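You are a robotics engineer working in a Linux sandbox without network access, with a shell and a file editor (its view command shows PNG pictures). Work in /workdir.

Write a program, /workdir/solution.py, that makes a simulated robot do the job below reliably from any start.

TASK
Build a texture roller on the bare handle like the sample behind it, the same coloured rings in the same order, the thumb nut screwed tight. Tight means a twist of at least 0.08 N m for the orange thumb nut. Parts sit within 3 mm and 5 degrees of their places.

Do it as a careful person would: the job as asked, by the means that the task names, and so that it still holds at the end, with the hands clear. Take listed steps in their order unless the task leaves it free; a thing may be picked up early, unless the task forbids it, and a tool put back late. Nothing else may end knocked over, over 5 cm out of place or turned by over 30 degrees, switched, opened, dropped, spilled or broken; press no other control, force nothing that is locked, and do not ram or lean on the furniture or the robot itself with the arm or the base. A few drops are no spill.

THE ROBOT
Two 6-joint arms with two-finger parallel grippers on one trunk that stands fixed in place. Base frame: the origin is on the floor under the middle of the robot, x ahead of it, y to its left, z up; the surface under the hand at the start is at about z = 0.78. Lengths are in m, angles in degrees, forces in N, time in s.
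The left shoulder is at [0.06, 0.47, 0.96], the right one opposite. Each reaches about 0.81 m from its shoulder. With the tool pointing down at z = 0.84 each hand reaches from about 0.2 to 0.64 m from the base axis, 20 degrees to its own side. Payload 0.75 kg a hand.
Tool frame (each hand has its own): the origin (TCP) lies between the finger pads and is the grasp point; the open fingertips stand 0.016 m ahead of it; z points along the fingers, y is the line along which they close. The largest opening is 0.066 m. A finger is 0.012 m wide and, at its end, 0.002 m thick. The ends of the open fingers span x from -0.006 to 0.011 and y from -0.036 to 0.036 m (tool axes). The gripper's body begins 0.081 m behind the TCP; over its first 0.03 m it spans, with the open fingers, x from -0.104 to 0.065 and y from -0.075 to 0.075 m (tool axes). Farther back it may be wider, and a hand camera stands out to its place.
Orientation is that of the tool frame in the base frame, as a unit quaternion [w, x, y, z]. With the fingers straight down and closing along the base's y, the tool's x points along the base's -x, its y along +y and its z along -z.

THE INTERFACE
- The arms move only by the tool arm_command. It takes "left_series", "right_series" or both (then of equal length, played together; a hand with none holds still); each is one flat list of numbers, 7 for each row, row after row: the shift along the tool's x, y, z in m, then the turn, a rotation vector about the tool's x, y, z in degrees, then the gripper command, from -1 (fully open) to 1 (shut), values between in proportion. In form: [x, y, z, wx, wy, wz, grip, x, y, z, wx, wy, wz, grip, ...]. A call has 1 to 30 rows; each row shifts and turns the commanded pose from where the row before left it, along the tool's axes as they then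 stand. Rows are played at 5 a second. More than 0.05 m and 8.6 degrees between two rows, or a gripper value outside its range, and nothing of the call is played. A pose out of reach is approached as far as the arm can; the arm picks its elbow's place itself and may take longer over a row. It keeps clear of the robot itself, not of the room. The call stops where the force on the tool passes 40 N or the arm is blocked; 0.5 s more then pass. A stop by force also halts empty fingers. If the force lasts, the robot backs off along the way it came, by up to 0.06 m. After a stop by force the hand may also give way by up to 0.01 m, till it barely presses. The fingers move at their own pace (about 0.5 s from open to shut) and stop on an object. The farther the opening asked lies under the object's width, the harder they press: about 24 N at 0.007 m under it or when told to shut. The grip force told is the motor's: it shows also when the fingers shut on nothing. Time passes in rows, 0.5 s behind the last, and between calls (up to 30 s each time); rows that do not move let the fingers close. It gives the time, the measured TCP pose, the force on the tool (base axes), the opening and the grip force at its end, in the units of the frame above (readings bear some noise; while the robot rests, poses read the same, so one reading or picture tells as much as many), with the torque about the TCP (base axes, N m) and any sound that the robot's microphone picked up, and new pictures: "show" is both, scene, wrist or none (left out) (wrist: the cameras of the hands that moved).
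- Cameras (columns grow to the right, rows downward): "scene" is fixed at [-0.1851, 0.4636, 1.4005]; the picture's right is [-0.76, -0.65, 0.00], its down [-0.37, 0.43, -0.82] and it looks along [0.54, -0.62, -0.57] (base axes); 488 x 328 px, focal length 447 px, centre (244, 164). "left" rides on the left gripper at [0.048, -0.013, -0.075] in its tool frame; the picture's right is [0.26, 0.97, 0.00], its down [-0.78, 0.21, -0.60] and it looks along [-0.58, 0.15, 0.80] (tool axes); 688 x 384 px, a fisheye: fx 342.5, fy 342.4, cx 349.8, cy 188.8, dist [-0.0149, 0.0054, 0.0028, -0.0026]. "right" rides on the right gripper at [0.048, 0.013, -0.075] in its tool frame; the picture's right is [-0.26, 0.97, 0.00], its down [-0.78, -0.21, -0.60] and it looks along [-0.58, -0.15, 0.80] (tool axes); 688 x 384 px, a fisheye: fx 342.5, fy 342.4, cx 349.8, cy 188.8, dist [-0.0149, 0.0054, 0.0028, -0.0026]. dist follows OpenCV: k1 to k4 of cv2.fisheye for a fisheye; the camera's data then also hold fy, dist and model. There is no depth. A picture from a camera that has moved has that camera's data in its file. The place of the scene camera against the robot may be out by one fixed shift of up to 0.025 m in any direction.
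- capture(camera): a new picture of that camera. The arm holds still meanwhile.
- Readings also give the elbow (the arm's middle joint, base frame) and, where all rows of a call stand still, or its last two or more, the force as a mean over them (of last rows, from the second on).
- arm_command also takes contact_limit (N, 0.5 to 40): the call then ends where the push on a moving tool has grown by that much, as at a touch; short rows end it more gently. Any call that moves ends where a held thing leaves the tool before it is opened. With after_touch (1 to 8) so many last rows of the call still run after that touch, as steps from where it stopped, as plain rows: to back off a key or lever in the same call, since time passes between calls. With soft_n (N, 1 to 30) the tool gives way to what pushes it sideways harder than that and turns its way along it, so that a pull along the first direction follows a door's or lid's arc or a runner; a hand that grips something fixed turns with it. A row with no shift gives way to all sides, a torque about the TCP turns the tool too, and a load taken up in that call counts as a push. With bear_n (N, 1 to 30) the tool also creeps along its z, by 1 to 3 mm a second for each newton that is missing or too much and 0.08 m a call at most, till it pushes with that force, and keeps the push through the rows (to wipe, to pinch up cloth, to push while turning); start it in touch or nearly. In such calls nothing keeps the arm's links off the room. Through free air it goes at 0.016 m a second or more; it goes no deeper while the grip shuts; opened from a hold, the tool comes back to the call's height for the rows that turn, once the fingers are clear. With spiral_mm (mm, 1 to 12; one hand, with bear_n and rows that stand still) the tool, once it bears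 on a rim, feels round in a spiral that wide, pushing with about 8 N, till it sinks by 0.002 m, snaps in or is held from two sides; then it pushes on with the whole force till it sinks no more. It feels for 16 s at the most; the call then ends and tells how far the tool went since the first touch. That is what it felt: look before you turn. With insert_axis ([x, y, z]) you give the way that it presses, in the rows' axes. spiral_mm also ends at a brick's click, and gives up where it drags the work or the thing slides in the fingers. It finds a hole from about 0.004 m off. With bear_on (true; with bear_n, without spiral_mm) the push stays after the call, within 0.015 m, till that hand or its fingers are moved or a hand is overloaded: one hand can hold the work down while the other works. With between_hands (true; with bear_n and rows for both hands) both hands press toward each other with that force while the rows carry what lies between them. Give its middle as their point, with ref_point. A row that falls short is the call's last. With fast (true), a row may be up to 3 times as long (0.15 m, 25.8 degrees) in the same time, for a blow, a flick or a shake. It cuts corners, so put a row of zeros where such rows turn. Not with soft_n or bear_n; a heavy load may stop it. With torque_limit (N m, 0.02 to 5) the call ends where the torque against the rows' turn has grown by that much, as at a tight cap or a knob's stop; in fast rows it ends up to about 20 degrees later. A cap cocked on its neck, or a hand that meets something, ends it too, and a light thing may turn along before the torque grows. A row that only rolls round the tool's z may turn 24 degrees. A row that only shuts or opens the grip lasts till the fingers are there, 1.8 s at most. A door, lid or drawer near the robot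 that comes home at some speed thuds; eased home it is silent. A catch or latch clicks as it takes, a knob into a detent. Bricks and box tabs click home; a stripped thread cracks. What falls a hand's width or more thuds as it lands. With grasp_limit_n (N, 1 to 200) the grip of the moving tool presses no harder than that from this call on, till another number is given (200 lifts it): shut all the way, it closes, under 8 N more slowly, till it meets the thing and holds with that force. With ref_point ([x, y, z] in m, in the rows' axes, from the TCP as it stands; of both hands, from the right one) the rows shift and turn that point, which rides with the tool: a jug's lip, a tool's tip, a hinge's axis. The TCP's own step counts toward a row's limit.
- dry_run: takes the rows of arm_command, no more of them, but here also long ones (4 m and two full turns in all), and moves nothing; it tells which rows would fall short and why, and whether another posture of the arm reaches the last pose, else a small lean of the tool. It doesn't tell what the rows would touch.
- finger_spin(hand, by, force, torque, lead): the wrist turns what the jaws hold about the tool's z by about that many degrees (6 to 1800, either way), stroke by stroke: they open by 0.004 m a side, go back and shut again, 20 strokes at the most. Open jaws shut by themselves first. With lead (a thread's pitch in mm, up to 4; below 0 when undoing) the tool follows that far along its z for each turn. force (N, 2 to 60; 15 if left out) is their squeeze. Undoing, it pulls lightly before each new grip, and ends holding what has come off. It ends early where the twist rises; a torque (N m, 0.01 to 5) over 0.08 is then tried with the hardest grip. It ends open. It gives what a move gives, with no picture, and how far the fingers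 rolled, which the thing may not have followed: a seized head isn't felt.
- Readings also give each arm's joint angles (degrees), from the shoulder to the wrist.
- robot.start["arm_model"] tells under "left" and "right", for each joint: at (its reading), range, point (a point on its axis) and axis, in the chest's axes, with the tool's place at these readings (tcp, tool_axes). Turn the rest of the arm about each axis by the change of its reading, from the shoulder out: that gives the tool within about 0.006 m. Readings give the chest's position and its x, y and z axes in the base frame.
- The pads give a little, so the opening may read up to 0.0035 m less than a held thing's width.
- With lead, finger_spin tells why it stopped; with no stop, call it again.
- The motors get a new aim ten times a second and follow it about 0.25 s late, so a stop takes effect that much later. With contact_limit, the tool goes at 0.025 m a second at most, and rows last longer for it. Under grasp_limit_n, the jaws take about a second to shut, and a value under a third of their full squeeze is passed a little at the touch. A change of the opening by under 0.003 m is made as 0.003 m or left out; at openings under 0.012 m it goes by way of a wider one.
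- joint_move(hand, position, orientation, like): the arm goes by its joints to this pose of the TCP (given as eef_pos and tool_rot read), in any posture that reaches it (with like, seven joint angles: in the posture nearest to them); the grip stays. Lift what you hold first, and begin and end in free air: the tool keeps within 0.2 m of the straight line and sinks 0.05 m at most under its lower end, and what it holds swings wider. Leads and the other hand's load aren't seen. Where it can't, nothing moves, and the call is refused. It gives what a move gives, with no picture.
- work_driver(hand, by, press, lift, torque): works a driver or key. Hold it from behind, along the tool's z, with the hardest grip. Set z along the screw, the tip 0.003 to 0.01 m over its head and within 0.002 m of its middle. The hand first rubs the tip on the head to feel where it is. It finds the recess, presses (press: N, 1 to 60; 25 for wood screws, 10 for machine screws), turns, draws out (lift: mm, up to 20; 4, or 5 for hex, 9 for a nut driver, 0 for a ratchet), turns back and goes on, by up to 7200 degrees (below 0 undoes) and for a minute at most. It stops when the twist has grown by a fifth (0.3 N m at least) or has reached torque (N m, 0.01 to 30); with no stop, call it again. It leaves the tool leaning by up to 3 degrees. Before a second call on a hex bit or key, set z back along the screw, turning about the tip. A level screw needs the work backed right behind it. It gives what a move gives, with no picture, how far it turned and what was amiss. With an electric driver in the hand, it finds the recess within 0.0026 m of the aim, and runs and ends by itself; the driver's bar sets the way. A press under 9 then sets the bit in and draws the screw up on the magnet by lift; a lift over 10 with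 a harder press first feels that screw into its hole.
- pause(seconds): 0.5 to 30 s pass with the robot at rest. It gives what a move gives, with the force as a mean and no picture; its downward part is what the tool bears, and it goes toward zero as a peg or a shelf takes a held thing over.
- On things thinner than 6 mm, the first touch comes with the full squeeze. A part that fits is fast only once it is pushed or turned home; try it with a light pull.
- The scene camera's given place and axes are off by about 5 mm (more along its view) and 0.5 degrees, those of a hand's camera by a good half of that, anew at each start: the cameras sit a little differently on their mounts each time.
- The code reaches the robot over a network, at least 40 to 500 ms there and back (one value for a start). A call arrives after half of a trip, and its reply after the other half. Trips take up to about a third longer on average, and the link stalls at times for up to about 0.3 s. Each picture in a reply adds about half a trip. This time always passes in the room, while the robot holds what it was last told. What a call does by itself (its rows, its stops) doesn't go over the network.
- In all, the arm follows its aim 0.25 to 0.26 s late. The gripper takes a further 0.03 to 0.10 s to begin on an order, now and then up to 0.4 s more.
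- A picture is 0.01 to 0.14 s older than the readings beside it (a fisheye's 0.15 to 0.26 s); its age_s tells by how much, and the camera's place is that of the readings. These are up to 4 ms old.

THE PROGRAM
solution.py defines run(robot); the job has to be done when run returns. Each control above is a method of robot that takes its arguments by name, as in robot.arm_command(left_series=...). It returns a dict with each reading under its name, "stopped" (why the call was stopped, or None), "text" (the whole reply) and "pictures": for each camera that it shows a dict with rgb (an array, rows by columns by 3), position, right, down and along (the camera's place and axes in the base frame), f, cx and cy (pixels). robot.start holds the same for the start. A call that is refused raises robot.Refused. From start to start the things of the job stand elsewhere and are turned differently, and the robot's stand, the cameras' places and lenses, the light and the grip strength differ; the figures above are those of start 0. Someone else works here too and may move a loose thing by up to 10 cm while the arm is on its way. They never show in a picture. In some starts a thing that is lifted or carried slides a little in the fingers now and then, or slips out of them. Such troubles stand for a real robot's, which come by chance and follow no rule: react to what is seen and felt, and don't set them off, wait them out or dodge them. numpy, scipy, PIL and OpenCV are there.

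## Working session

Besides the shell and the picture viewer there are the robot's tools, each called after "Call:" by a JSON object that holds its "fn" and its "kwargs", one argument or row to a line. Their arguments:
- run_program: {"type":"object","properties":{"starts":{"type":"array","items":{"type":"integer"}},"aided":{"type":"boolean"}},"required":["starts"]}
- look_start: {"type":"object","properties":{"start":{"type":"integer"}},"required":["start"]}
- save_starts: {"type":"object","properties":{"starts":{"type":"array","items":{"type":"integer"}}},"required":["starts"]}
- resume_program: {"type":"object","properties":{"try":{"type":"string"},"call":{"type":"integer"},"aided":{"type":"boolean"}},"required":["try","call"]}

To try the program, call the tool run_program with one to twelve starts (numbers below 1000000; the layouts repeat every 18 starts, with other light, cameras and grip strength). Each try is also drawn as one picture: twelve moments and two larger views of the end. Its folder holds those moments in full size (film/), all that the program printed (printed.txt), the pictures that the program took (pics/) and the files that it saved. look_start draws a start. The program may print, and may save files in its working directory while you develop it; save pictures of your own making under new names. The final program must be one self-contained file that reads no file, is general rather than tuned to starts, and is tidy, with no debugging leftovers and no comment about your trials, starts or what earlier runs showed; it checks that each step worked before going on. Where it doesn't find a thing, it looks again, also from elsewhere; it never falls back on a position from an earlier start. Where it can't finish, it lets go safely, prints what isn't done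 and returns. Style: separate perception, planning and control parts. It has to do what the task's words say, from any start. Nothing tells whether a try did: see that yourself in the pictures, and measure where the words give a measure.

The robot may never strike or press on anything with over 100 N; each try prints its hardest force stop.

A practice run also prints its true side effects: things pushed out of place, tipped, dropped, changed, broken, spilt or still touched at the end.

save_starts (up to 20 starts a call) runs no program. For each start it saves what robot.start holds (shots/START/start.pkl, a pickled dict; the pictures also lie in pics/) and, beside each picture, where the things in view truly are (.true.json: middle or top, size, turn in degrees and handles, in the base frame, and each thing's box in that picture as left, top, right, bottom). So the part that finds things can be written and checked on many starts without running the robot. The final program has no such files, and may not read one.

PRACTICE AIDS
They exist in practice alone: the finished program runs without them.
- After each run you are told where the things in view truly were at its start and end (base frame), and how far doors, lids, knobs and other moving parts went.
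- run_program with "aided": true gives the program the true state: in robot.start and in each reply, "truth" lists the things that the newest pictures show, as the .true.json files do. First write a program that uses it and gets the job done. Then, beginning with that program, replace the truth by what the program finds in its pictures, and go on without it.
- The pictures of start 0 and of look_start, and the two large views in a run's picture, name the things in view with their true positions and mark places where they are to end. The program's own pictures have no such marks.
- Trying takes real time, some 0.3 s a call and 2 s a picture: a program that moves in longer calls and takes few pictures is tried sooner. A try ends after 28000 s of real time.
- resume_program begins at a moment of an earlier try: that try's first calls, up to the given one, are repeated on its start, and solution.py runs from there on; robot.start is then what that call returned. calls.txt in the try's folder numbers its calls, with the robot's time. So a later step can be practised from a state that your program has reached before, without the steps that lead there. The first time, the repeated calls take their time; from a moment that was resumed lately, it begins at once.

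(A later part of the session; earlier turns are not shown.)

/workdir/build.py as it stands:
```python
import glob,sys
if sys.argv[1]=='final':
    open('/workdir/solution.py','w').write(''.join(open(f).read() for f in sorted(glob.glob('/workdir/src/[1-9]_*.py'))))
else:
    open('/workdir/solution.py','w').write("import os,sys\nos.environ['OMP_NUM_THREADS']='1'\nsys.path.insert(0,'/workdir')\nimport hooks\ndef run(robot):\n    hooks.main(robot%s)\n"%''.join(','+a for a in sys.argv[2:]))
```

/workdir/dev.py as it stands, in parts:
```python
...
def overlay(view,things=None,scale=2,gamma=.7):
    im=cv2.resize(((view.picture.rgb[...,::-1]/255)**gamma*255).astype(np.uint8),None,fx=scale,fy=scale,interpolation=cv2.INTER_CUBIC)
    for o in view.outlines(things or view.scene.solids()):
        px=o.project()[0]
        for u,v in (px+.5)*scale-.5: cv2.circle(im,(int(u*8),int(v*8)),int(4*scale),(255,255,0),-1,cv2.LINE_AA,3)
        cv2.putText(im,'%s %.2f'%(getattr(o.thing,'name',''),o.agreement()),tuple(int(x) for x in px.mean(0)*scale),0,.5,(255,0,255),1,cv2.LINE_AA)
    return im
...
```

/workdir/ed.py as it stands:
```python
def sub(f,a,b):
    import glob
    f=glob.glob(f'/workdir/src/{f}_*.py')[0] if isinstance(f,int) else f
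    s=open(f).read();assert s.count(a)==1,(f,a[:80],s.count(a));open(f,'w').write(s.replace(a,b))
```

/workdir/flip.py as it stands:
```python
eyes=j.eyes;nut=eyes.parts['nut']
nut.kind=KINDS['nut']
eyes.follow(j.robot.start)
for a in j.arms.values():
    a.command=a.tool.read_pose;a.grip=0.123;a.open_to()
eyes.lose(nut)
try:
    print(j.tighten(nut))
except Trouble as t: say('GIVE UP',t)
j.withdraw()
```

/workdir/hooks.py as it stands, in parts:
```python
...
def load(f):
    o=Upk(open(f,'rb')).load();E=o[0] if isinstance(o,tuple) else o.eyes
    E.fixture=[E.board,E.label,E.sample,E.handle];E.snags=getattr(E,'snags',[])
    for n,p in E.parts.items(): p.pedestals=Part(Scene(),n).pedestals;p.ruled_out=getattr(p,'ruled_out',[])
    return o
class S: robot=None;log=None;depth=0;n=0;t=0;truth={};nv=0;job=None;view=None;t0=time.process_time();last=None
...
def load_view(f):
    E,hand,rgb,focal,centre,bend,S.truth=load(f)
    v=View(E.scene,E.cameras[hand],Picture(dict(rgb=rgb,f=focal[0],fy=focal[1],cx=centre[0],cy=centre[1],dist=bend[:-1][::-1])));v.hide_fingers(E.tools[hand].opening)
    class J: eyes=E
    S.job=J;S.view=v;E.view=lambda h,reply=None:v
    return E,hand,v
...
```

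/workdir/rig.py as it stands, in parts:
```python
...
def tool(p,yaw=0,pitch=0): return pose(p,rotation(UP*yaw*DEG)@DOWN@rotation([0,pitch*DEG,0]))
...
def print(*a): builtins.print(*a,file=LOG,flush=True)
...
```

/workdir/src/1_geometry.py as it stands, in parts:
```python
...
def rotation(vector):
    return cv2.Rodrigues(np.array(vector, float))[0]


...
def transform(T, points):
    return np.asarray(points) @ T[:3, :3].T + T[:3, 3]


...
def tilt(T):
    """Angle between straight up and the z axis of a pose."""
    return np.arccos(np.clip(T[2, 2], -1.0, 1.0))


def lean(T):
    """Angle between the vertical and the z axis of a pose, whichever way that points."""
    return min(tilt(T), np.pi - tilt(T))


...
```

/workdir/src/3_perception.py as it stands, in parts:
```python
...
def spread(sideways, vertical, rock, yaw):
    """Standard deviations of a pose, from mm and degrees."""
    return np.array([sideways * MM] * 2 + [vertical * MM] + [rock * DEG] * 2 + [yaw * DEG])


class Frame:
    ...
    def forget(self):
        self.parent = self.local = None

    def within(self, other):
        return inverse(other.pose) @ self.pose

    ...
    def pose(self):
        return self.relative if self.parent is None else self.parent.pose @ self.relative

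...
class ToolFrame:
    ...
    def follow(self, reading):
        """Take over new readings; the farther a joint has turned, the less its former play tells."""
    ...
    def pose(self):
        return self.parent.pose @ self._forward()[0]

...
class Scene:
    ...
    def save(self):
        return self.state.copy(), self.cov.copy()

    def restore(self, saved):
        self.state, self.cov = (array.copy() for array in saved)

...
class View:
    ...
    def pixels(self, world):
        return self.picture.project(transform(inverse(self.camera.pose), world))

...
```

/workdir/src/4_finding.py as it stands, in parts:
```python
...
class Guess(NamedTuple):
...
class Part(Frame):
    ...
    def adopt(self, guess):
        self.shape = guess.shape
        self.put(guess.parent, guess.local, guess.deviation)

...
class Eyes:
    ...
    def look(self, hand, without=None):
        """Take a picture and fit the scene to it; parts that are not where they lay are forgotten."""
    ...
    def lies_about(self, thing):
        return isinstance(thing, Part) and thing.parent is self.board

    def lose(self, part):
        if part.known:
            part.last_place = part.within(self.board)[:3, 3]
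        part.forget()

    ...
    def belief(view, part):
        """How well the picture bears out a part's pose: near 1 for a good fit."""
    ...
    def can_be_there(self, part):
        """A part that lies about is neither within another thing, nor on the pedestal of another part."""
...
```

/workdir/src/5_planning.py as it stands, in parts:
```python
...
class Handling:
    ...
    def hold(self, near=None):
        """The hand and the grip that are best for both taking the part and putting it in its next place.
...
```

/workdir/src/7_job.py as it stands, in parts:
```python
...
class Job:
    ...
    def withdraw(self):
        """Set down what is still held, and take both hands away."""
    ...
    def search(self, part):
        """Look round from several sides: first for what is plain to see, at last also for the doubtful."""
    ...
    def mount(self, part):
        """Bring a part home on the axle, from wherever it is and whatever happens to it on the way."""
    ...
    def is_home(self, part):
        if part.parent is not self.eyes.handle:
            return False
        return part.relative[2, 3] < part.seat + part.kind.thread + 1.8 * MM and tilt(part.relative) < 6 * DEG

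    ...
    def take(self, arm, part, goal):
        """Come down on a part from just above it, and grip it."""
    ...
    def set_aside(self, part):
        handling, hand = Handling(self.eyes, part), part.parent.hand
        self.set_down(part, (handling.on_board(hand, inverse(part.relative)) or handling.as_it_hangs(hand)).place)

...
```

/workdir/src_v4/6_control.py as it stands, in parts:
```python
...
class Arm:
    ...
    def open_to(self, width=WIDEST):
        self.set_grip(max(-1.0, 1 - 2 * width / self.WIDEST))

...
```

```bash
cd /workdir; for s in 100 101 102 103 105 106 107; do echo == $s; grep -A400 "PRINT DROP" runs/038_start$s/log.txt | grep -E "find True|hold |MOUNTED" | sed -E 's/ +/ /g' | cut -c1-170 | head -8; done; ./lg 038_start104 339 455 " (take|deliver|thread_on|mount|stock|rolled|turned|bear|travel) |find False" | head -70
```

```text
== 100
 323 532 find True nut[board] [ -26.2 -313.5] z-8.9 yaw0 tilt0.0 b1.08 TRUE [ -27. -313.] z[-9. 5.] yaw-158.0 tilt0
 325 536 hold 0.4 right [ 342. -338. 800.] yaw14 lean0 -> 0.3 handle [ 0. 0. 98.] yaw90 lean0 tool [318. 18. 907.] yaw104 lean0
 328 542 hold 0.4 right [ 342. -338. 800.] yaw15 lean0 -> 0.3 handle [ 0. 0. 98.] yaw90 lean0 tool [318. 18. 907.] yaw104 lean0
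 347 572 MOUNTED nut[handle] [-50.6 39.4] z98.6 yaw0 tilt0.8 axle[-0.1 -0.5] TRUE [-50. 40.] z[ 98. 112.] yaw-67.0 tilt0 cpu 62
 347 572 MOUNTED nut[handle] [-50.6 39.4] z98.6 yaw0 tilt0.8 axle[-0.1 -0.5] TRUE [-50. 40.] z[ 98. 112.] yaw-67.0 tilt0 cpu 62
== 101
 432 781 find True nut[board] [ -49.1 -358. ] z-9.0 yaw-0 tilt0.0 b0.88 TRUE [ -51. -358.] z[-9. 5.] yaw-72.0 tilt0
 434 785 hold 6.9 right [ 475. -232. 800.] yaw29 lean10 -> 6.6 board [-96. -96. 0.] yaw-180 lean0 tool [420. 25. 809.] yaw-151 lean10
 437 793 hold 6.9 right [ 475. -232. 800.] yaw29 lean10 -> 6.6 board [-96. -96. 0.] yaw-180 lean0 tool [420. 25. 809.] yaw-150 lean10
 463 839 hold 0.7 left [429. 29. 810.] yaw-0 lean0 -> 0.1 handle [ 0. 0. 98.] yaw150 lean0 tool [476. 162. 908.] yaw-30 lean0
 468 859 hold 0.7 left [428. 28. 810.] yaw-0 lean0 -> 0.1 handle [ 0. 0. 98.] yaw150 lean0 tool [476. 162. 908.] yaw-30 lean0
 495 896 MOUNTED nut[handle] [-50.2 39.9] z98.2 yaw-0 tilt0.3 axle[-0.6 0.2] TRUE [-50. 40.] z[ 98. 112.] yaw76.0 tilt0 cpu 140
 495 896 MOUNTED nut[handle] [-50.2 39.9] z98.2 yaw-0 tilt0.3 axle[-0.6 0.2] TRUE [-50. 40.] z[ 98. 112.] yaw76.0 tilt0 cpu 140
== 102
 361 686 find True nut[board] [ -48.2 -206.4] z0.2 yaw0 tilt0.1 b1.08 TRUE [ -49. -206.] z[ 0. 14.] yaw-76.0 tilt0
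 363 690 hold 5.0 right [ 428. -174. 807.] yaw60 lean20 -> 3.9 handle [ 0. 0. 98.] yaw165 lean0 tool [417. 60. 905.] yaw-135 lean20
 366 698 hold 5.8 right [ 429. -173. 805.] yaw60 lean30 -> 3.0 handle [ 0. 0. 98.] yaw150 lean0 tool [414. 61. 903.] yaw-150 lean30
 428 791 MOUNTED nut[handle] [-50.3 39.7] z98.8 yaw-0 tilt1.6 axle[-0.1 -0.4] TRUE [-50. 41.] z[ 98. 112.] yaw75.0 tilt0 cpu 101
 428 791 MOUNTED nut[handle] [-50.3 39.7] z98.8 yaw-0 tilt1.6 axle[-0.1 -0.4] TRUE [-50. 41.] z[ 98. 112.] yaw75.0 tilt0 cpu 101
== 103
 382 676 find True nut[board] [ 58.9 -303.3] z-9.0 yaw0 tilt0.0 b0.89 TRUE [ 58. -302.] z[-9. 5.] yaw23.0 tilt0
 384 680 hold 5.3 right [ 527. -235. 805.] yaw15 lean10 -> 4.9 board [-96. -60. 0.] yaw-15 lean0 tool [375. 10. 814.] yaw-1 lean10
 387 689 hold 5.3 right [ 527. -234. 805.] yaw15 lean10 -> 4.9 board [-96. -60. 0.] yaw-15 lean0 tool [375. 9. 814.] yaw-1 lean10
 402 716 hold 0.5 left [376. 7. 813.] yaw-31 lean0 -> 0.1 handle [ 0. 0. 98.] yaw-30 lean0 tool [423. 107. 911.] yaw-46 lean0
 406 730 hold 0.4 left [375. 6. 813.] yaw-31 lean0 -> 0.1 handle [ 0. 0. 98.] yaw-30 lean0 tool [423. 106. 911.] yaw-46 lean0
 432 766 MOUNTED nut[handle] [-50.5 40. ] z98.1 yaw1 tilt0.3 axle[-0.5 0.2] TRUE [-50. 40.] z[ 98. 112.] yaw-2.0 tilt0 cpu 120
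 432 766 MOUNTED nut[handle] [-50.5 40. ] z98.1 yaw1 tilt0.3 axle[-0.5 0.2] TRUE [-50. 40.] z[ 98. 112.] yaw-2.0 tilt0 cpu 120
== 105
 358 622 find True nut[board] [ -68.5 -152.8] z0.1 yaw0 tilt0.0 b1.07 TRUE [ -68. -153.] z[ 0. 14.] yaw-83.0 tilt0
 360 626 hold 2.9 left [404. -77. 809.] yaw-60 lean20 -> 1.1 handle [ 0. 0. 98.] yaw15 lean0 tool [423. 116. 908.] yaw-45 lean20
 364 641 hold 2.8 left [403. -76. 809.] yaw-60 lean20 -> 1.1 handle [ 0. 0. 98.] yaw15 lean0 tool [423. 116. 908.] yaw-45 lean20
 427 727 MOUNTED nut[handle] [-49.8 40.4] z97.3 yaw0 tilt0.3 axle[-0.2 0.4] TRUE [-50. 40.] z[ 98. 112.] yaw-68.0 tilt0 cpu 90
 427 727 MOUNTED nut[handle] [-49.8 40.4] z97.3 yaw0 tilt0.3 axle[-0.2 0.4] TRUE [-50. 40.] z[ 98. 112.] yaw-68.0 tilt0 cpu 90
== 106
 308 489 find True nut[board] [ 25.7 -300.7] z-8.9 yaw-0 tilt0.0 b0.98 TRUE [ 24. -300.] z[-9. 5.] yaw-50.0 tilt0
 310 492 hold 4.1 right [ 397. -222. 797.] yaw44 lean20 -> 3.0 handle [ 0. 0. 98.] yaw-180 lean0 tool [312. 108. 904.] yaw-135 lean20
 313 499 hold 4.1 right [ 397. -222. 797.] yaw44 lean20 -> 3.0 handle [ 0. 0. 98.] yaw-180 lean0 tool [312. 108. 904.] yaw-135 lean20
 374 570 MOUNTED nut[handle] [-49.8 40.6] z98.6 yaw1 tilt0.9 axle[ 0.3 -0. ] TRUE [-51. 41.] z[ 98. 112.] yaw118.0 tilt0 cpu 112
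 374 570 MOUNTED nut[handle] [-49.8 40.6] z98.6 yaw1 tilt0.9 axle[ 0.3 -0. ] TRUE [-51. 41.] z[ 98. 112.] yaw118.0 tilt0 cpu 112
== 107
 312 459 find True nut[board] [ -1.3 -183.1] z0.1 yaw-0 tilt0.0 b1.13 TRUE [ -2. -182.] z[ 0. 14.] yaw18.0 tilt0
 314 462 hold 2.5 right [ 466. -205. 808.] yaw0 lean20 -> 1.1 handle [ 0. 0. 98.] yaw45 lean0 tool [416. 18. 906.] yaw45 lean20
 317 469 hold 2.5 right [ 466. -205. 808.] yaw0 lean20 -> 1.1 handle [ 0. 0. 98.] yaw45 lean0 tool [416. 18. 906.] yaw45 lean20
 340 496 MOUNTED nut[handle] [-50.8 40.3] z98.0 yaw-1 tilt0.3 axle[-0.1 -0.2] TRUE [-50. 41.] z[ 98. 112.] yaw62.0 tilt0 cpu 86
 340 496 MOUNTED nut[handle] [-50.8 40.3] z98.0 yaw-1 tilt0.3 axle[-0.1 -0.2] TRUE [-50. 41.] z[ 98. 112.] yaw62.0 tilt0 cpu 86
339 shut 0.0
339 PRINT Trying again, as practice drop.
339 PRINT The nut has slipped out of the fingers.
340 search nut
343 find True nut[board] [-40.2 -275.2] z0.0 yaw0 tilt0.0 b0.96 TRUE [-41 -275] z[-12 21] yaw-134.0 tilt39
343 confirm nut 0.8
345 watch True nut[board] [-40 -276.7] z0.0 yaw0 tilt0.1 b0.88 fix0.68 TRUE [-41 -275] z[-12 21] yaw-134.0 tilt39
345 pick nut
345 hold 8.2 right [495 -239 808] yaw76 lean20 -> 6.9 board [-96 12 0] yaw-45 lean0 tool [432 49 808] yaw31 lean20
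348 watch True nut[board] [-41.5 -278.9] z3.6 yaw-3 tilt24.5 b0.98 fix0.63 TRUE [-41 -275] z[-12 21] yaw-134.0 tilt39
348 hold 7.8 right [497 -235 810] yaw61 lean16 -> 4.8 handle [0 0 98] yaw-165 lean0 tool [476 68 901] yaw-103 lean40
350 watch True nut[board] [-41 -275.6] z7.4 yaw-2 tilt15.2 b1.03 fix0.82 TRUE [-41 -275] z[-12 21] yaw-134.0 tilt39
350 hold 6.7 right [498 -230 813] yaw60 lean25 -> 4.8 handle [0 0 98] yaw-165 lean0 tool [476 67 901] yaw-104 lean40
352 watch True nut[board] [-40.6 -274.1] z6.9 yaw-2 tilt10.1 b1.00 fix0.69 TRUE [-41 -275] z[-12 21] yaw-134.0 tilt39
353 settled 1 [-0.9 -0 4.4] q[34 52 55 -15 99 -24]
357 settled 3 [0.1 0.5 -0.5] q[34 53 56 -15 96 -23]
358 shut 0.0
359 PRINT Trying again, as the fingers missed the nut.
359 pick nut
359 hold 7.7 right [503 -240 811] yaw-11 lean32 -> 4.8 handle [0 0 98] yaw-90 lean0 tool [475 67 901] yaw-104 lean40
362 watch True nut[board] [-38.8 -276.1] z9.0 yaw-1 tilt4.2 b0.89 fix0.75 TRUE [-43 -276] z[-12 20] yaw-136.0 tilt34
362 hold 8.8 right [504 -244 813] yaw-30 lean36 -> 4.8 handle [0 0 98] yaw-75 lean0 tool [475 67 901] yaw-104 lean40
364 watch True nut[board] [-41.4 -276 ] z0.3 yaw-0 tilt0.2 b0.86 fix0.70 TRUE [-43 -276] z[-12 20] yaw-136.0 tilt34
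364 PRINT Trying again, as the nut has moved.
364 pick nut
364 hold 8.2 right [492 -240 809] yaw76 lean20 -> 6.9 board [-96 12 0] yaw-45 lean0 tool [431 47 809] yaw31 lean20
367 watch True nut[board] [-42 -277.7] z-0.7 yaw-1 tilt27.7 b0.96 fix0.61 TRUE [-43 -276] z[-12 20] yaw-136.0 tilt34
367 hold 7.3 right [494 -235 806] yaw78 lean15 -> 4.8 handle [0 0 98] yaw-180 lean0 tool [475 66 901] yaw-104 lean40
369 watch True nut[board] [-41.5 -277.2] z0.5 yaw-2 tilt0.2 b0.92 fix0.69 TRUE [-43 -276] z[-12 20] yaw-136.0 tilt34
369 hold 9.8 right [492 -241 809] yaw74 lean20 -> 6.9 board [-96 12 0] yaw-45 lean0 tool [431 47 809] yaw31 lean20
371 watch True nut[board] [-42.1 -278 ] z-0.1 yaw-3 tilt26.6 b0.92 fix0.62 TRUE [-43 -276] z[-12 20] yaw-136.0 tilt34
371 hold 7.4 right [495 -235 806] yaw76 lean16 -> 4.8 handle [0 0 98] yaw-180 lean0 tool [475 66 901] yaw-104 lean40
371 PRINT Trying again, as the nut looks different from each side.
371 search nut
397 find True nut[board] [146.6 -306.6] z-5.2 yaw3 tilt24.7 b0.89 TRUE [-43 -276] z[-12 20] yaw-136.0 tilt34
397 confirm nut 0.8
399 watch False nut unknown b0.00 fix0.82 TRUE [-43 -276] z[-12 20] yaw-136.0 tilt34
414 find True nut[board] [142.8 -300.7] z-2.2 yaw1 tilt15.5 b0.78 TRUE [-43 -276] z[-12 20] yaw-136.0 tilt34
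414 confirm nut 0.66
417 watch False nut unknown b0.00 fix0.83 TRUE [-43 -276] z[-12 20] yaw-136.0 tilt34
420 find True nut[board] [146.8 -303.5] z-4.2 yaw1 tilt17.9 b0.78 TRUE [-43 -276] z[-12 20] yaw-136.0 tilt34
420 confirm nut 0.66
423 watch False nut unknown b0.00 fix0.84 TRUE [-43 -276] z[-12 20] yaw-136.0 tilt34
425 find True nut[board] [-41.9 -276.5] z0.0 yaw0 tilt0.1 b0.97 TRUE [-43 -276] z[-12 20] yaw-136.0 tilt34
425 confirm nut 0.66
427 watch True nut[board] [-41.8 -277.7] z0.0 yaw0 tilt0.0 b0.92 fix0.68 TRUE [-43 -276] z[-12 20] yaw-136.0 tilt34
427 pick nut
427 hold 8.2 right [490 -242 809] yaw76 lean20 -> 6.8 board [-96 12 0] yaw-45 lean0 tool [431 47 809] yaw31 lean20
430 watch True nut[board] [-42.8 -280.8] z2.9 yaw-2 tilt21.0 b0.89 fix0.62 TRUE [-43 -276] z[-12 20] yaw-136.0 tilt34
430 hold 8.6 right [493 -237 809] yaw60 lean19 -> 4.8 handle [0 0 98] yaw-165 lean0 tool [475 66 901] yaw-104 lean40
432 watch True nut[board] [-42.2 -276.5] z6.1 yaw-1 tilt14.4 b0.95 fix0.78 TRUE [-43 -276] z[-12 20] yaw-136.0 tilt34
432 hold 6.8 right [495 -232 812] yaw62 lean26 -> 4.8 handle [0 0 98] yaw-165 lean0 tool [474 66 901] yaw-104 lean40
434 watch True nut[board] [-41.8 -275.3] z5.2 yaw-1 tilt8.3 b0.94 fix0.68 TRUE [-43 -276] z[-12 20] yaw-136.0 tilt34
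435 settled 1 [-0.9 1.4 2.2] q[34 53 53 -14 100 -26]
440 settled 4 [0.2 -1.4 -2.6] q[33 55 55 -14 97 -26]
441 shut 24.3
444 watch True nut[right] [-45 39] z124.6 yaw-167 tilt9.6 axle[4.8 -0.1] inhand[1.3 1 20.4] b1.04 fix0.63 TRUE [-46 41] z[110 138] yaw73.0 tilt25
451 STOP stopped in row 1 (right hand): the held thing left the tool; the commanded pose is now the measured one
451 TEXT heard: thud, thud, thud
451 PRINT Trying again, as the right arm was stopped: stopped in row 1 (right hand): the held thing left the tool; the commanded pose is now the measured one.
451 PRINT The nut has slipped out of the fingers.
452 search nut
```

```bash
cd /workdir; cat > t31.py <<'E'
import glob,re
n=0
for f in sorted(glob.glob('runs/02[4-9]_*/log.txt')+glob.glob('runs/03*_*/log.txt')):
    last=None;inpick=False
    for l in open(f):
        w=l.split()
        if len(w)<3: continue
        if w[2]=='take': inpick=True
        if w[2]=='watch' and inpick: last=l
        if w[2]=='shut' and inpick and last:
            inpick=False
            m=re.search(r'True (\w+)\[(\w+)\].*? tilt([\d.]+).*TRUE.*tilt(\d+)',last)
            if not m: continue
            n+=1
            e,t=float(m[3]),float(m[4]);e=min(e,180-e);t=min(t,180-t)
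            if 2<e<70 or 2<t<70: print(f[5:-8],w[0],m[1],m[2],'est',e,'true',t,'shut',w[3])
print(n)
E
python t31.py
```

```text
026_start79 372 washer board est 12.7 true 90.0 shut 0.0
026_start79 402 washer board est 14.6 true 90.0 shut 0.0
026_start82 340 disc board est 0.1 true 23.0 shut 20.5
026_start82 360 disc board est 0.2 true 16.0 shut 34.4
027_start83 395 washer board est 15.0 true 14.0 shut 18.4
027_start85 405 washer board est 27.5 true 27.0 shut 18.6
027_start86 289 black board est 22.0 true 22.0 shut 43.7
027_start87 348 black board est 22.2 true 22.0 shut 43.9
033_start95 577 nut board est 5.8 true 0.0 shut 24.9
033_start95 651 nut board est 5.9 true 0.0 shut 24.6
033_start95 729 nut board est 6.3 true 0.0 shut 24.9
033_start95 813 nut board est 6.5 true 0.0 shut 24.1
038_start104 358 nut board est 10.1 true 39.0 shut 0.0
038_start104 441 nut board est 8.3 true 34.0 shut 24.3
610
```

```bash
cd /workdir; python - <<'E'
from ed import sub
sub(7,"""        self.take(arm, part, part.pose @ hold.grip)

""","""        propped = eyes.lies_about(part) and 4 * DEG < lean(part.pose) < 50 * DEG
        self.take(arm, part, part.pose @ hold.grip)
        if propped:
            self.set_aside(part)   # it may sit askew in the fingers; on the board it drops flat

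""")
E
ls runs/038_start104/job_nut*; sed -n 338,342p runs/038_start104/calls.txt; python build.py dev "state='$(ls $PWD/runs/038_start104/job_nut*|head -1)'" "script='flip.py'"; cat solution.py
```

```text
runs/038_start104/job_nut_324.pkl
338 489.0 s arm_command
339 490.6 s arm_command
340 492.1 s arm_command
341 496.9 s arm_command
342 498.3 s arm_command
import os,sys
os.environ['OMP_NUM_THREADS']='1'
sys.path.insert(0,'/workdir')
import hooks
def run(robot):
    hooks.main(robot,state='/workdir/runs/038_start104/job_nut_324.pkl',script='flip.py')
```

Call:
{"fn": "resume_program", "kwargs": {
  "try": "038_start104",
  "call": 340,
  "aided": true
}}

```text
start 104: the program ran to its end; ended at 1546 s after 478 calls; force stops 0; side effects: none; picture: runs/039_start104/film.png
truly, at the start (base frame, m): square core middle [0.524, 0.003, 0.822], turned -127.0 degrees; blue texture ring middle [0.518, 0.253, 0.795], turned -90.0 degrees; yellow texture ring middle [0.596, 0.173, 0.795], turned -90.0 degrees; red texture ring middle [0.44, 0.253, 0.795], turned -90.0 degrees; green texture ring middle [0.44, 0.173, 0.795], turned -90.0 degrees; black texture ring middle [0.596, 0.253, 0.795], turned -90.0 degrees; white end disc middle [0.568, -0.207, 0.799], turned -90.0 degrees; steel washer middle [0.473, -0.143, 0.798], turned -90.0 degrees; orange thumb nut middle [0.484, -0.244, 0.796], turned -126.0 degrees; bare roller handle middle [0.468, -0.003, 0.84], turned -90.0 degrees; roller board middle [0.518, 0.025, 0.79], turned -90.0 degrees
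truly, at the end (base frame, m): blue texture ring middle [0.467, 0.064, 0.818], turned -136.0 degrees; yellow texture ring middle [0.467, 0.064, 0.83], turned -136.0 degrees; red texture ring middle [0.467, 0.064, 0.842], turned -136.0 degrees; green texture ring middle [0.467, 0.064, 0.854], turned -136.0 degrees; black texture ring middle [0.467, 0.065, 0.866], turned -136.0 degrees; white end disc middle [0.467, 0.065, 0.875], turned -109.0 degrees; orange thumb nut middle [0.467, 0.065, 0.888], turned 124.0 degrees; purple texture ring middle [0.517, 0.172, 0.795], turned -90.0 degrees
335 Trying again, as the nut has moved.
339 Trying again, as the nut has moved.
345 Trying again, as the nut has moved.
409 Trying again, as the nut has moved.
413 Trying again, as the nut has moved.
417 Trying again, as the nut has moved.
479 Trying again, as the nut has moved.
485 Trying again, as the nut has moved.
491 Trying again, as the nut has moved.
545 Trying again, as the nut has moved.
549 Trying again, as the nut has moved.
553 Trying again, as the nut has moved.
623 Trying again, as the fingers missed the nut.
631 Trying again, as the fingers missed the nut.
0.34996661956093733
802 end cpu 194
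```

```bash
cd /workdir; ./lg 039_start104 0 9999 " (take|deliver|thread_on|mount|stock|rolled|turned|bear|travel) |find False" | head -70
```

```text
326 tighten nut
326 search nut
328 find True nut[board] [-39.9 -275.3] z0.0 yaw0 tilt0.0 b0.97 TRUE [-41 -275] z[-12 21] yaw-134.0 tilt39
328 confirm nut 0.8
330 watch True nut[board] [-40.1 -276.2] z0.0 yaw0 tilt0.0 b0.89 fix0.69 TRUE [-41 -275] z[-12 21] yaw-134.0 tilt39
330 pick nut
330 hold 8.2 right [495 -238 808] yaw77 lean20 -> 6.9 board [-96 12 0] yaw-45 lean0 tool [432 49 808] yaw31 lean20
333 watch True nut[board] [-41 -277.6] z0.2 yaw-0 tilt0.0 b0.87 fix0.62 TRUE [-41 -275] z[-12 21] yaw-134.0 tilt39
333 hold 8.2 right [494 -240 809] yaw76 lean20 -> 6.9 board [-96 12 0] yaw-45 lean0 tool [432 49 808] yaw31 lean20
335 watch True nut[board] [-42 -280.4] z2.8 yaw-3 tilt22.5 b0.81 fix0.62 TRUE [-41 -275] z[-12 21] yaw-134.0 tilt39
335 PRINT Trying again, as the nut has moved.
335 pick nut
335 hold 5.7 right [499 -237 809] yaw48 lean18 -> 4.8 handle [0 0 98] yaw-150 lean0 tool [476 68 901] yaw-103 lean40
337 watch True nut[board] [-40.2 -275.4] z7.2 yaw-2 tilt14.3 b0.98 fix0.71 TRUE [-41 -275] z[-12 21] yaw-134.0 tilt39
337 hold 7.2 right [499 -230 812] yaw61 lean26 -> 4.8 handle [0 0 98] yaw-165 lean0 tool [475 67 901] yaw-104 lean40
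339 watch True nut[board] [-40.3 -274 ] z0.7 yaw-2 tilt0.1 b0.82 fix0.66 TRUE [-41 -275] z[-12 21] yaw-134.0 tilt39
339 PRINT Trying again, as the nut has moved.
339 pick nut
339 hold 8.2 right [493 -237 809] yaw74 lean20 -> 6.9 board [-96 12 0] yaw-45 lean0 tool [431 48 809] yaw31 lean20
341 watch True nut[board] [-42.3 -280.5] z6.7 yaw-4 tilt20.1 b1.00 fix0.61 TRUE [-41 -275] z[-12 21] yaw-134.0 tilt39
341 hold 8.8 right [493 -235 813] yaw71 lean21 -> 4.8 handle [0 0 98] yaw-180 lean0 tool [475 67 901] yaw-104 lean40
343 watch True nut[board] [-41 -275.2] z8.9 yaw-3 tilt12.2 b1.00 fix0.81 TRUE [-41 -275] z[-12 21] yaw-134.0 tilt39
343 hold 7.5 right [494 -229 814] yaw71 lean29 -> 4.8 handle [0 0 98] yaw-180 lean0 tool [475 67 901] yaw-104 lean40
345 watch True nut[board] [-40.8 -274.3] z0.4 yaw-3 tilt0.2 b0.86 fix0.60 TRUE [-41 -275] z[-12 21] yaw-134.0 tilt39
345 PRINT Trying again, as the nut has moved.
345 search nut
352 find True nut[board] [-141.1 -453.8] z3.6 yaw2 tilt89.6 b0.80 TRUE [-41 -275] z[-12 21] yaw-134.0 tilt39
352 confirm nut 0.8
354 watch False nut unknown b0.00 fix0.61 TRUE [-41 -275] z[-12 21] yaw-134.0 tilt39
372 find True nut[board] [144.5 -306.1] z-4.2 yaw3 tilt25.6 b0.88 TRUE [-41 -275] z[-12 21] yaw-134.0 tilt39
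372 confirm nut 0.8
374 watch False nut unknown b0.00 fix0.80 TRUE [-41 -275] z[-12 21] yaw-134.0 tilt39
389 find True nut[board] [149.4 -302.4] z-2.9 yaw1 tilt17.8 b0.69 TRUE [-41 -275] z[-12 21] yaw-134.0 tilt39
389 confirm nut 0.66
392 watch False nut unknown b0.00 fix0.78 TRUE [-41 -275] z[-12 21] yaw-134.0 tilt39
395 find True nut[board] [196 -259.8] z-6.2 yaw1 tilt17.5 b0.80 TRUE [-41 -275] z[-12 21] yaw-134.0 tilt39
395 confirm nut 0.66
398 watch False nut unknown b0.00 fix0.66 TRUE [-41 -275] z[-12 21] yaw-134.0 tilt39
400 find True nut[board] [-42.4 -274.7] z5.8 yaw0 tilt7.9 b1.03 TRUE [-41 -275] z[-12 21] yaw-134.0 tilt39
400 confirm nut 0.66
402 watch True nut[board] [-40.1 -275.4] z0.0 yaw0 tilt0.0 b0.89 fix0.70 TRUE [-41 -275] z[-12 21] yaw-134.0 tilt39
402 pick nut
402 hold 8.2 right [491 -240 809] yaw76 lean20 -> 6.8 board [-96 12 0] yaw-45 lean0 tool [430 47 809] yaw31 lean20
405 watch True nut[board] [-42 -280.1] z5.5 yaw-2 tilt19.8 b1.00 fix0.62 TRUE [-41 -275] z[-12 21] yaw-134.0 tilt39
405 hold 8.7 right [491 -236 812] yaw74 lean20 -> 4.8 handle [0 0 98] yaw-180 lean0 tool [474 66 902] yaw-104 lean40
407 watch True nut[board] [-41.1 -275.3] z9.3 yaw-1 tilt11.3 b1.02 fix0.72 TRUE [-41 -275] z[-12 21] yaw-134.0 tilt39
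407 hold 7.5 right [492 -229 815] yaw73 lean29 -> 4.8 handle [0 0 98] yaw-180 lean0 tool [474 66 902] yaw-104 lean40
409 watch True nut[board] [-40.2 -274.1] z0.4 yaw-2 tilt0.2 b0.85 fix0.61 TRUE [-41 -275] z[-12 21] yaw-134.0 tilt39
409 PRINT Trying again, as the nut has moved.
409 pick nut
409 hold 8.2 right [491 -238 810] yaw74 lean20 -> 6.8 board [-96 12 0] yaw-45 lean0 tool [430 47 809] yaw31 lean20
411 watch True nut[board] [-40.8 -277.5] z0.1 yaw-2 tilt0.0 b0.88 fix0.63 TRUE [-41 -275] z[-12 21] yaw-134.0 tilt39
411 hold 8.2 right [490 -242 809] yaw74 lean20 -> 6.8 board [-96 12 0] yaw-45 lean0 tool [430 47 809] yaw31 lean20
413 watch True nut[board] [-42.2 -280.5] z3.1 yaw-5 tilt22.9 b0.83 fix0.62 TRUE [-41 -275] z[-12 21] yaw-134.0 tilt39
413 PRINT Trying again, as the nut has moved.
413 pick nut
413 hold 5.7 right [493 -238 810] yaw58 lean17 -> 4.8 handle [0 0 98] yaw-165 lean0 tool [474 66 902] yaw-104 lean40
415 watch True nut[board] [-40.7 -275.2] z7.5 yaw-4 tilt14.7 b1.02 fix0.76 TRUE [-41 -275] z[-12 21] yaw-134.0 tilt39
415 hold 6.8 right [495 -231 813] yaw57 lean25 -> 4.8 handle [0 0 98] yaw-165 lean0 tool [474 66 902] yaw-104 lean40
417 watch True nut[board] [-40.3 -274.6] z0.7 yaw-3 tilt0.3 b0.85 fix0.70 TRUE [-41 -275] z[-12 21] yaw-134.0 tilt39
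417 PRINT Trying again, as the nut has moved.
417 search nut
424 find True nut[board] [-143.4 -454.4] z3.5 yaw-178 tilt90.6 b0.90 TRUE [-41 -275] z[-12 21] yaw-134.0 tilt39
424 confirm nut 0.8
426 watch False nut unknown b0.00 fix0.59 TRUE [-41 -275] z[-12 21] yaw-134.0 tilt39
459 find True nut[board] [142.8 -301.7] z-2.5 yaw1 tilt16.9 b0.72 TRUE [-41 -275] z[-12 21] yaw-134.0 tilt39
459 confirm nut 0.66
462 watch False nut unknown b0.00 fix0.77 TRUE [-41 -275] z[-12 21] yaw-134.0 tilt39
465 find True nut[board] [190.2 -263.6] z-4.7 yaw2 tilt23.0 b0.69 TRUE [-41 -275] z[-12 21] yaw-134.0 tilt39
465 confirm nut 0.66
```

```bash
cd /workdir; cat > t32.py <<'E'
from hooks import *
import sys
ims=[]
for n in (328,330,333,335,337,339,341,343):
    f=glob.glob(f'runs/039_start104/view_{n:04d}_*.pkl')[0]
    E,hand,v=load_view(f);nut=E.parts['nut'];E.look(hand,without=nut)
    E.lose(nut);saved=E.scene.save();row=[]
    for tl in (0,10,20,30,40,50):
        R=rotation((tl*DEG,0,0));local=pose((-.041,-.275,.0045),R)@pose(-nut.shape.middle)
        nut.adopt(Guess(nut.shape,E.board,local,spread(3,3,1,4)));v.fit([nut])
        row.append('%d:%.2f%s(%.0f,%.0f,%.0f)'%(tl,E.belief(v,nut),'' if E.can_be_there(nut) else 'X',*(transform(nut.relative,nut.shape.middle)*1000)))
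        if tl in (0,40):
            im=overlay(v,[nut],scale=4);u,w=(v.pixels(transform(nut.pose,nut.shape.middle)[None])[0]*4).astype(int)
            im=cv2.copyMakeBorder(im,200,200,200,200,0);ims.append(cv2.resize(im[w+50:w+350,u+50:u+350],(300,300)))
        E.scene.restore(saved);nut.forget()
    print(n,*row)
cv2.imwrite('v/m.jpg',np.vstack([np.hstack(ims[i:i+4]) for i in range(0,16,4)]))
E
python t32.py; python - <<'E'
import pickle,glob
from hooks import *
E,hand,v=load_view(glob.glob('runs/039_start104/view_0335_*.pkl')[0]);print(S.truth['orange thumb nut']);print(BOARD_SIZE)
E
```

```text
328 0:0.97(-40,-276,6) 10:0.95(-39,-276,4) 20:0.92(-39,-276,3) 30:0.96(-39,-276,4) 40:1.03(-39,-276,5) 50:1.00(-40,-275,8)
330 0:0.85(-40,-277,6) 10:0.90(-40,-276,7) 20:0.98(-40,-276,6) 30:1.00(-39,-275,5) 40:1.03(-39,-276,5) 50:0.98(-40,-276,7)
333 0:0.90(-42,-279,9) 10:0.94(-42,-279,10) 20:0.97(-42,-279,10) 30:0.91(-40,-276,6) 40:1.02(-40,-275,5) 50:0.93(-39,-274,3)
335 0:0.64X(-39,-273,1) 10:0.67(-40,-277,5) 20:0.67(-41,-276,5) 30:0.82(-41,-276,5) 40:0.84(-40,-275,5) 50:0.77(-40,-275,5)
337 0:1.00(-41,-276,14) 10:0.98(-41,-276,13) 20:0.89(-40,-275,9) 30:0.88(-39,-275,5) 40:1.02(-40,-275,5) 50:0.89(-40,-276,6)
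339 0:0.99(-41,-274,13) 10:0.82(-40,-275,9) 20:0.67(-40,-275,7) 30:0.78(-39,-275,4) 40:0.94(-40,-275,5) 50:0.82(-40,-275,7)
341 0:0.90(-42,-279,10) 10:0.93(-41,-279,9) 20:0.89(-41,-278,9) 30:0.91(-40,-276,6) 40:0.99(-40,-276,5) 50:0.92(-39,-275,4)
343 0:0.95(-42,-276,15) 10:0.90(-41,-275,11) 20:0.84(-40,-275,7) 30:0.84(-40,-275,6) 40:1.00(-39,-275,6) 50:0.87(-40,-276,7)
{'name': 'orange thumb nut', 'centre': [0.475, -0.251, 0.794], 'size': [0.026, 0.026, 0.014], 'yaw': -134.0, 'tilt': 39, 'foot_top_z': [0.777, 0.81], 'n': 335}
(240, 540)
```

View /workdir/v/m.jpg

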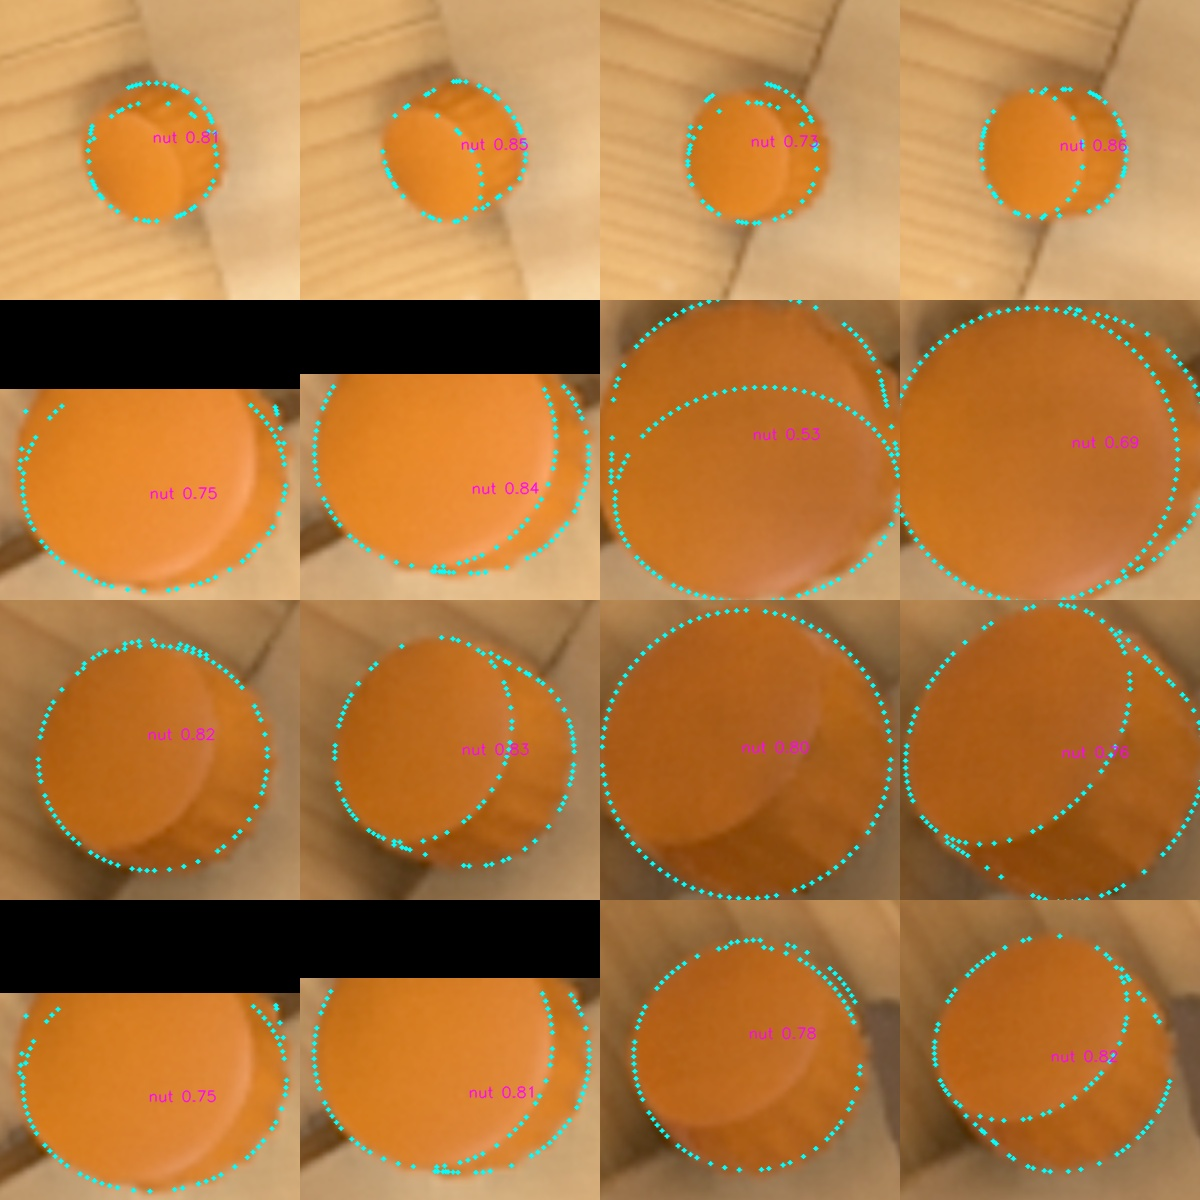

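```bash
cd /workdir; ./lg 039_start104 612 720 " (take|deliver|thread_on|mount|stock|rolled|turned|bear|travel|settled) |find False" | head -50
```

```text
613 watch True nut[board] [-41.4 -275.5] z9.3 yaw-2 tilt15.2 b1.04 fix0.79 TRUE [-41 -275] z[-12 21] yaw-134.0 tilt39
613 hold 6.9 right [493 -232 816] yaw58 lean25 -> 4.8 handle [0 0 98] yaw-165 lean0 tool [473 65 902] yaw-104 lean40
615 watch True nut[board] [-40.4 -274 ] z7.3 yaw-2 tilt12.5 b0.98 fix0.76 TRUE [-41 -275] z[-12 21] yaw-134.0 tilt39
622 shut 0.0
623 PRINT Trying again, as the fingers missed the nut.
623 pick nut
623 hold 7.0 right [499 -239 813] yaw1 lean28 -> 4.8 handle [0 0 98] yaw-105 lean0 tool [473 65 902] yaw-104 lean40
625 watch True nut[board] [-38.9 -278.8] z9.6 yaw-3 tilt3.3 b0.99 fix0.76 TRUE [-41 -280] z[-11 17] yaw-126.0 tilt25
625 hold 8.9 right [501 -243 816] yaw-1 lean27 -> 6.9 handle [0 0 98] yaw-105 lean0 tool [474 67 904] yaw-104 lean30
627 watch True nut[board] [-37.9 -278.9] z7.7 yaw-2 tilt4.5 b0.93 fix0.87 TRUE [-41 -280] z[-11 17] yaw-126.0 tilt25
630 shut 0.0
631 PRINT Trying again, as the fingers missed the nut.
631 pick nut
631 hold 7.9 right [492 -243 817] yaw134 lean16 -> 6.8 board [-96 12 0] yaw-105 lean0 tool [429 46 810] yaw31 lean20
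634 watch True nut[board] [-43.4 -287.9] z-9.0 yaw-2 tilt0.1 b0.94 fix0.71 TRUE [-46 -288] z[-9 5] yaw-117.0 tilt0
634 hold 9.7 right [487 -253 801] yaw103 lean20 -> 6.8 board [-96 12 0] yaw-75 lean0 tool [429 47 810] yaw31 lean20
636 watch True nut[board] [-43.6 -288.3] z-8.7 yaw-2 tilt0.1 b0.97 fix0.56 TRUE [-46 -288] z[-9 5] yaw-117.0 tilt0
636 hold 8.3 right [487 -254 801] yaw104 lean20 -> 6.8 board [-96 12 0] yaw-75 lean0 tool [429 47 810] yaw31 lean20
638 watch True nut[board] [-43.7 -288.3] z-9.0 yaw-2 tilt0.1 b0.93 fix0.49 TRUE [-46 -288] z[-9 5] yaw-117.0 tilt0
645 shut 24.3
645 set_down nut [-96 12 0] yaw-75 lean0
648 watch True nut[right] [-88.9 14.1] z40.3 yaw-75 tilt1.4 inhand[4.4 0 18.6] b0.87 fix0.64 TRUE [-89 14] z[40 55] yaw170.0 tilt1
658 pick nut
658 hold 1.7 left [432 47 810] yaw1 lean10 -> 0.3 handle [0 0 98] yaw-120 lean0 tool [477 76 908] yaw-44 lean10
662 watch True nut[board] [-95.1 11.7] z0.2 yaw-75 tilt0.0 b1.08 fix0.61 TRUE [-95 12] z[0 14] yaw169.0 tilt0
662 hold 1.8 left [433 47 810] yaw0 lean10 -> 0.3 handle [0 0 98] yaw-120 lean0 tool [477 75 908] yaw-44 lean10
664 watch True nut[board] [-95.1 11.6] z0.1 yaw-76 tilt0.1 b1.05 fix0.64 TRUE [-95 12] z[0 14] yaw169.0 tilt0
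667 shut 24.3
669 watch True nut[left] [-49 41.5] z108.1 yaw-120 tilt1.9 axle[0.8 1.5] inhand[4.1 -0.1 19.3] b0.93 fix0.64 TRUE [-48 41] z[108 123] yaw125.0 tilt2
672 watch True nut[left] [-49.2 40.1] z110.0 yaw-121 tilt0.2 axle[0.7 -0.1] inhand[4.1 0 19.3] b0.95 fix0.60 TRUE [-49 39] z[110 124] yaw125.0 tilt0
685 watch True nut[left] [-50.5 40.5] z97.7 yaw-121 tilt0.8 axle[-0.6 0.4] inhand[4.3 0 19.1] b0.98 fix0.48 TRUE [-49 40] z[98 113] yaw125.0 tilt0
688 watch True nut[handle] [-50.1 40.1] z97.9 yaw-0 tilt0.1 axle[-0.9 0.3] b1.05 fix0.69 TRUE [-49 40] z[98 112] yaw125.0 tilt0
688 MOUNTED nut[handle] [-50.1 40.1] z97.9 yaw-0 tilt0.1 axle[-0.9 0.3] TRUE [-49 40] z[98 112] yaw125.0 tilt0 cpu 186
688 screw_down nut
690 watch True nut[handle] [-49.3 39.1] z99.3 yaw0 tilt0.9 axle[-0.1 -0.4] b0.96 fix0.67 TRUE [-49 40] z[98 112] yaw125.0 tilt0
692 watch True nut[handle] [-49.3 39 ] z98.8 yaw-0 tilt0.8 axle[-0 -0.4] b1.04 fix0.74 TRUE [-49 40] z[98 112] yaw125.0 tilt0
700 shut 24.0
706 watch True nut[handle] [-49.4 38.7] z97.8 yaw0 tilt0.7 axle[-0.1 -0.3] b1.00 fix0.69 TRUE [-50 41] z[97 111] yaw-177.0 tilt0
713 shut 24.0
719 watch True nut[handle] [-49.8 39.2] z97.0 yaw-1 tilt0.7 axle[-0.1 -0.4] b0.99 fix0.70 TRUE [-50 41] z[97 111] yaw-118.0 tilt0
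```

```bash
cd /workdir; python - <<'E'
from ed import sub
sub(7,"""        propped = eyes.lies_about(part) and 4 * DEG < lean(part.pose) < 50 * DEG
        self.take(arm, part, part.pose @ hold.grip)
        if propped:
            self.set_aside(part)   # it may sit askew in the fingers; on the board it drops flat

""","""        self.take(arm, part, part.pose @ hold.grip)

""")
sub(7,"""        local = part.within(arm.tool)
        local[1, 3]""","""        part.askew = eyes.lies_about(part) and 4 * DEG < lean(part.pose) < 50 * DEG
        local = part.within(arm.tool)
        local[1, 3]""")
sub(7,"(self.deliver if deliveries <= 3 else self.set_aside)(part)","(self.set_aside if deliveries > 3 or part.askew else self.deliver)(part)")
sub(4,"""        self.ruled_out = []   # places""","""        self.askew = False    # whether it leaned on something when it was taken, so that it has to be laid flat first
        self.ruled_out = []   # places""")
E
sed -i "s/p.ruled_out=getattr(p,'ruled_out',\[\])/p.ruled_out=getattr(p,'ruled_out',[]);p.askew=getattr(p,'askew',False)/" hooks.py; awk 'length>120{print FILENAME": "FNR}' src/*; ls runs/027_start86/job_black* runs/027_start85/job_washer*; ./lg 027_start86 255 292 " (take|deliver|thread_on|mount|stock|rolled|turned|bear|settled) " | head -30
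```

```text
runs/027_start85/job_washer_353.pkl
runs/027_start86/job_black_234.pkl
256 watch False black unknown b0.00 fix0.60 TRUE [-5 115] z[-3 31] yaw-130.0 tilt22
256 travel right [517 -147 971] yaw-1 lean15
259 find False black unknown b0.00 TRUE [-5 115] z[-3 31] yaw-130.0 tilt22
259 travel right [403 -141 971] yaw0 lean0
261 find False black unknown b0.00 TRUE [-5 115] z[-3 31] yaw-130.0 tilt22
261 travel right [474 -260 971] yaw0 lean0
263 find False black unknown b0.00 TRUE [-5 115] z[-3 31] yaw-130.0 tilt22
263 travel left [472 131 972] yaw50 lean10
266 find True black[board] [-6.2 114.5] z11.9 yaw-41 tilt16.5 b0.94 TRUE [-5 115] z[-3 31] yaw-130.0 tilt22
266 confirm black 0.8
266 travel left [478 135 983] yaw35 lean5
268 watch True black[board] [-6.2 114.8] z12.2 yaw-40 tilt18.1 b1.02 fix0.61 TRUE [-5 115] z[-3 31] yaw-130.0 tilt22
268 pick black
268 hold 2.9 left [518 142 818] yaw-129 lean3 -> 1.1 handle [0 0 75] yaw41 lean0 tool [475 71 881] yaw-48 lean20
269 travel left [518 142 863] yaw-129 lean3
272 watch True black[board] [-4.5 115.4] z8.8 yaw-37 tilt21.9 b1.22 fix0.60 TRUE [-5 115] z[-3 31] yaw-130.0 tilt22
272 hold 20.5 left [515 144 815] yaw-50 lean35 -> 7.9 handle [0 0 75] yaw-49 lean0 tool [473 75 882] yaw-48 lean40
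272 travel left [515 144 860] yaw-50 lean35
275 watch True black[board] [-4.9 115.4] z8.7 yaw-37 tilt22.2 b1.21 fix0.62 TRUE [-5 115] z[-3 31] yaw-130.0 tilt22
275 hold 17.4 left [515 144 815] yaw-50 lean35 -> 7.9 handle [0 0 75] yaw-49 lean0 tool [473 75 882] yaw-48 lean40
277 watch True black[board] [-5 115.5] z8.7 yaw-37 tilt22.2 b1.12 fix0.65 TRUE [-5 115] z[-3 31] yaw-130.0 tilt22
279 PRINT Trying again, as the left hand is held up.
279 pick black
279 hold 21.5 left [515 144 815] yaw-50 lean35 -> 7.9 handle [0 0 75] yaw-49 lean0 tool [473 75 882] yaw-48 lean40
279 travel left [515 144 860] yaw-50 lean35
281 watch True black[board] [-4.8 116 ] z8.5 yaw-37 tilt22.1 b1.22 fix0.59 TRUE [-5 115] z[-3 31] yaw-130.0 tilt22
281 hold 21.7 left [515 145 815] yaw-51 lean35 -> 7.8 handle [0 0 75] yaw-49 lean0 tool [473 75 882] yaw-48 lean40
283 watch True black[board] [-4.6 115.7] z8.2 yaw-37 tilt22.0 b1.13 fix0.63 TRUE [-5 115] z[-3 31] yaw-130.0 tilt22
289 shut 43.7
289 travel left [472 75 929] yaw-48 lean40
```

```bash
cd /workdir; ./lg 027_start86 234 250 "xxx" | grep -nE "PRINT|search"; awk '$3=="search"{print $1}' runs/027_start86/log.txt; awk '$3=="search"||/DROP/{print}' runs/027_start85/log.txt | cut -c1-80; cat > flip.py <<'E'
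eyes=j.eyes
for n,p in eyes.parts.items(): p.kind=KINDS[n]
eyes.follow(j.robot.start)
for a in j.arms.values():
    a.command=a.tool.read_pose;a.grip=0.123;a.open_to()
names=[n for n in ['core',*j.order,'disc','washer','nut'] if not j.is_home(eyes.parts[n])]
eyes.lose(eyes.parts[names[0]])
try:
    for n in names[:1]: j.mount(eyes.parts[n])
except Trouble as t: say('GIVE UP',t)
j.withdraw()
E
python build.py dev "state='$PWD/runs/027_start86/job_black_234.pkl'" "script='flip.py'"
```

```text
19:245 PRINT DROP black[left] [-3.8 109.8] z123.6 yaw-30 tilt1.8 inhand[4.7 0 16.5]
22:247 PRINT Trying again, as practice drop.
23:247 search black
30
75
163
247
332
403
466
526
531
548
556
561
  20    44    search core
  45   123          PRINT DROP core[left] [-114.8 -138.6] z16.2 yaw1 tilt1.9 inh
 161   273          PRINT DROP red[left] [-81.1 230.1] z114.7 yaw0 tilt1.0 inhan
 163   276    search red
 254   409          PRINT DROP black[left] [ 73.9 228.3] z38.1 yaw0 tilt1.6 inha
 256   413    search black
 307   492          PRINT DROP disc[right] [ -33.8 -133.8] z141.5 yaw-15 tilt1.5
 309   495    search disc
 365   586          PRINT DROP washer[right] [ -52.4 -156. ] z139.7 yaw-6 tilt0.
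 367   590    search washer
 439   717          PRINT DROP nut[right] [  60.5 -303.5] z73.5 yaw-0 tilt1.7 in
 441   720    search nut
```

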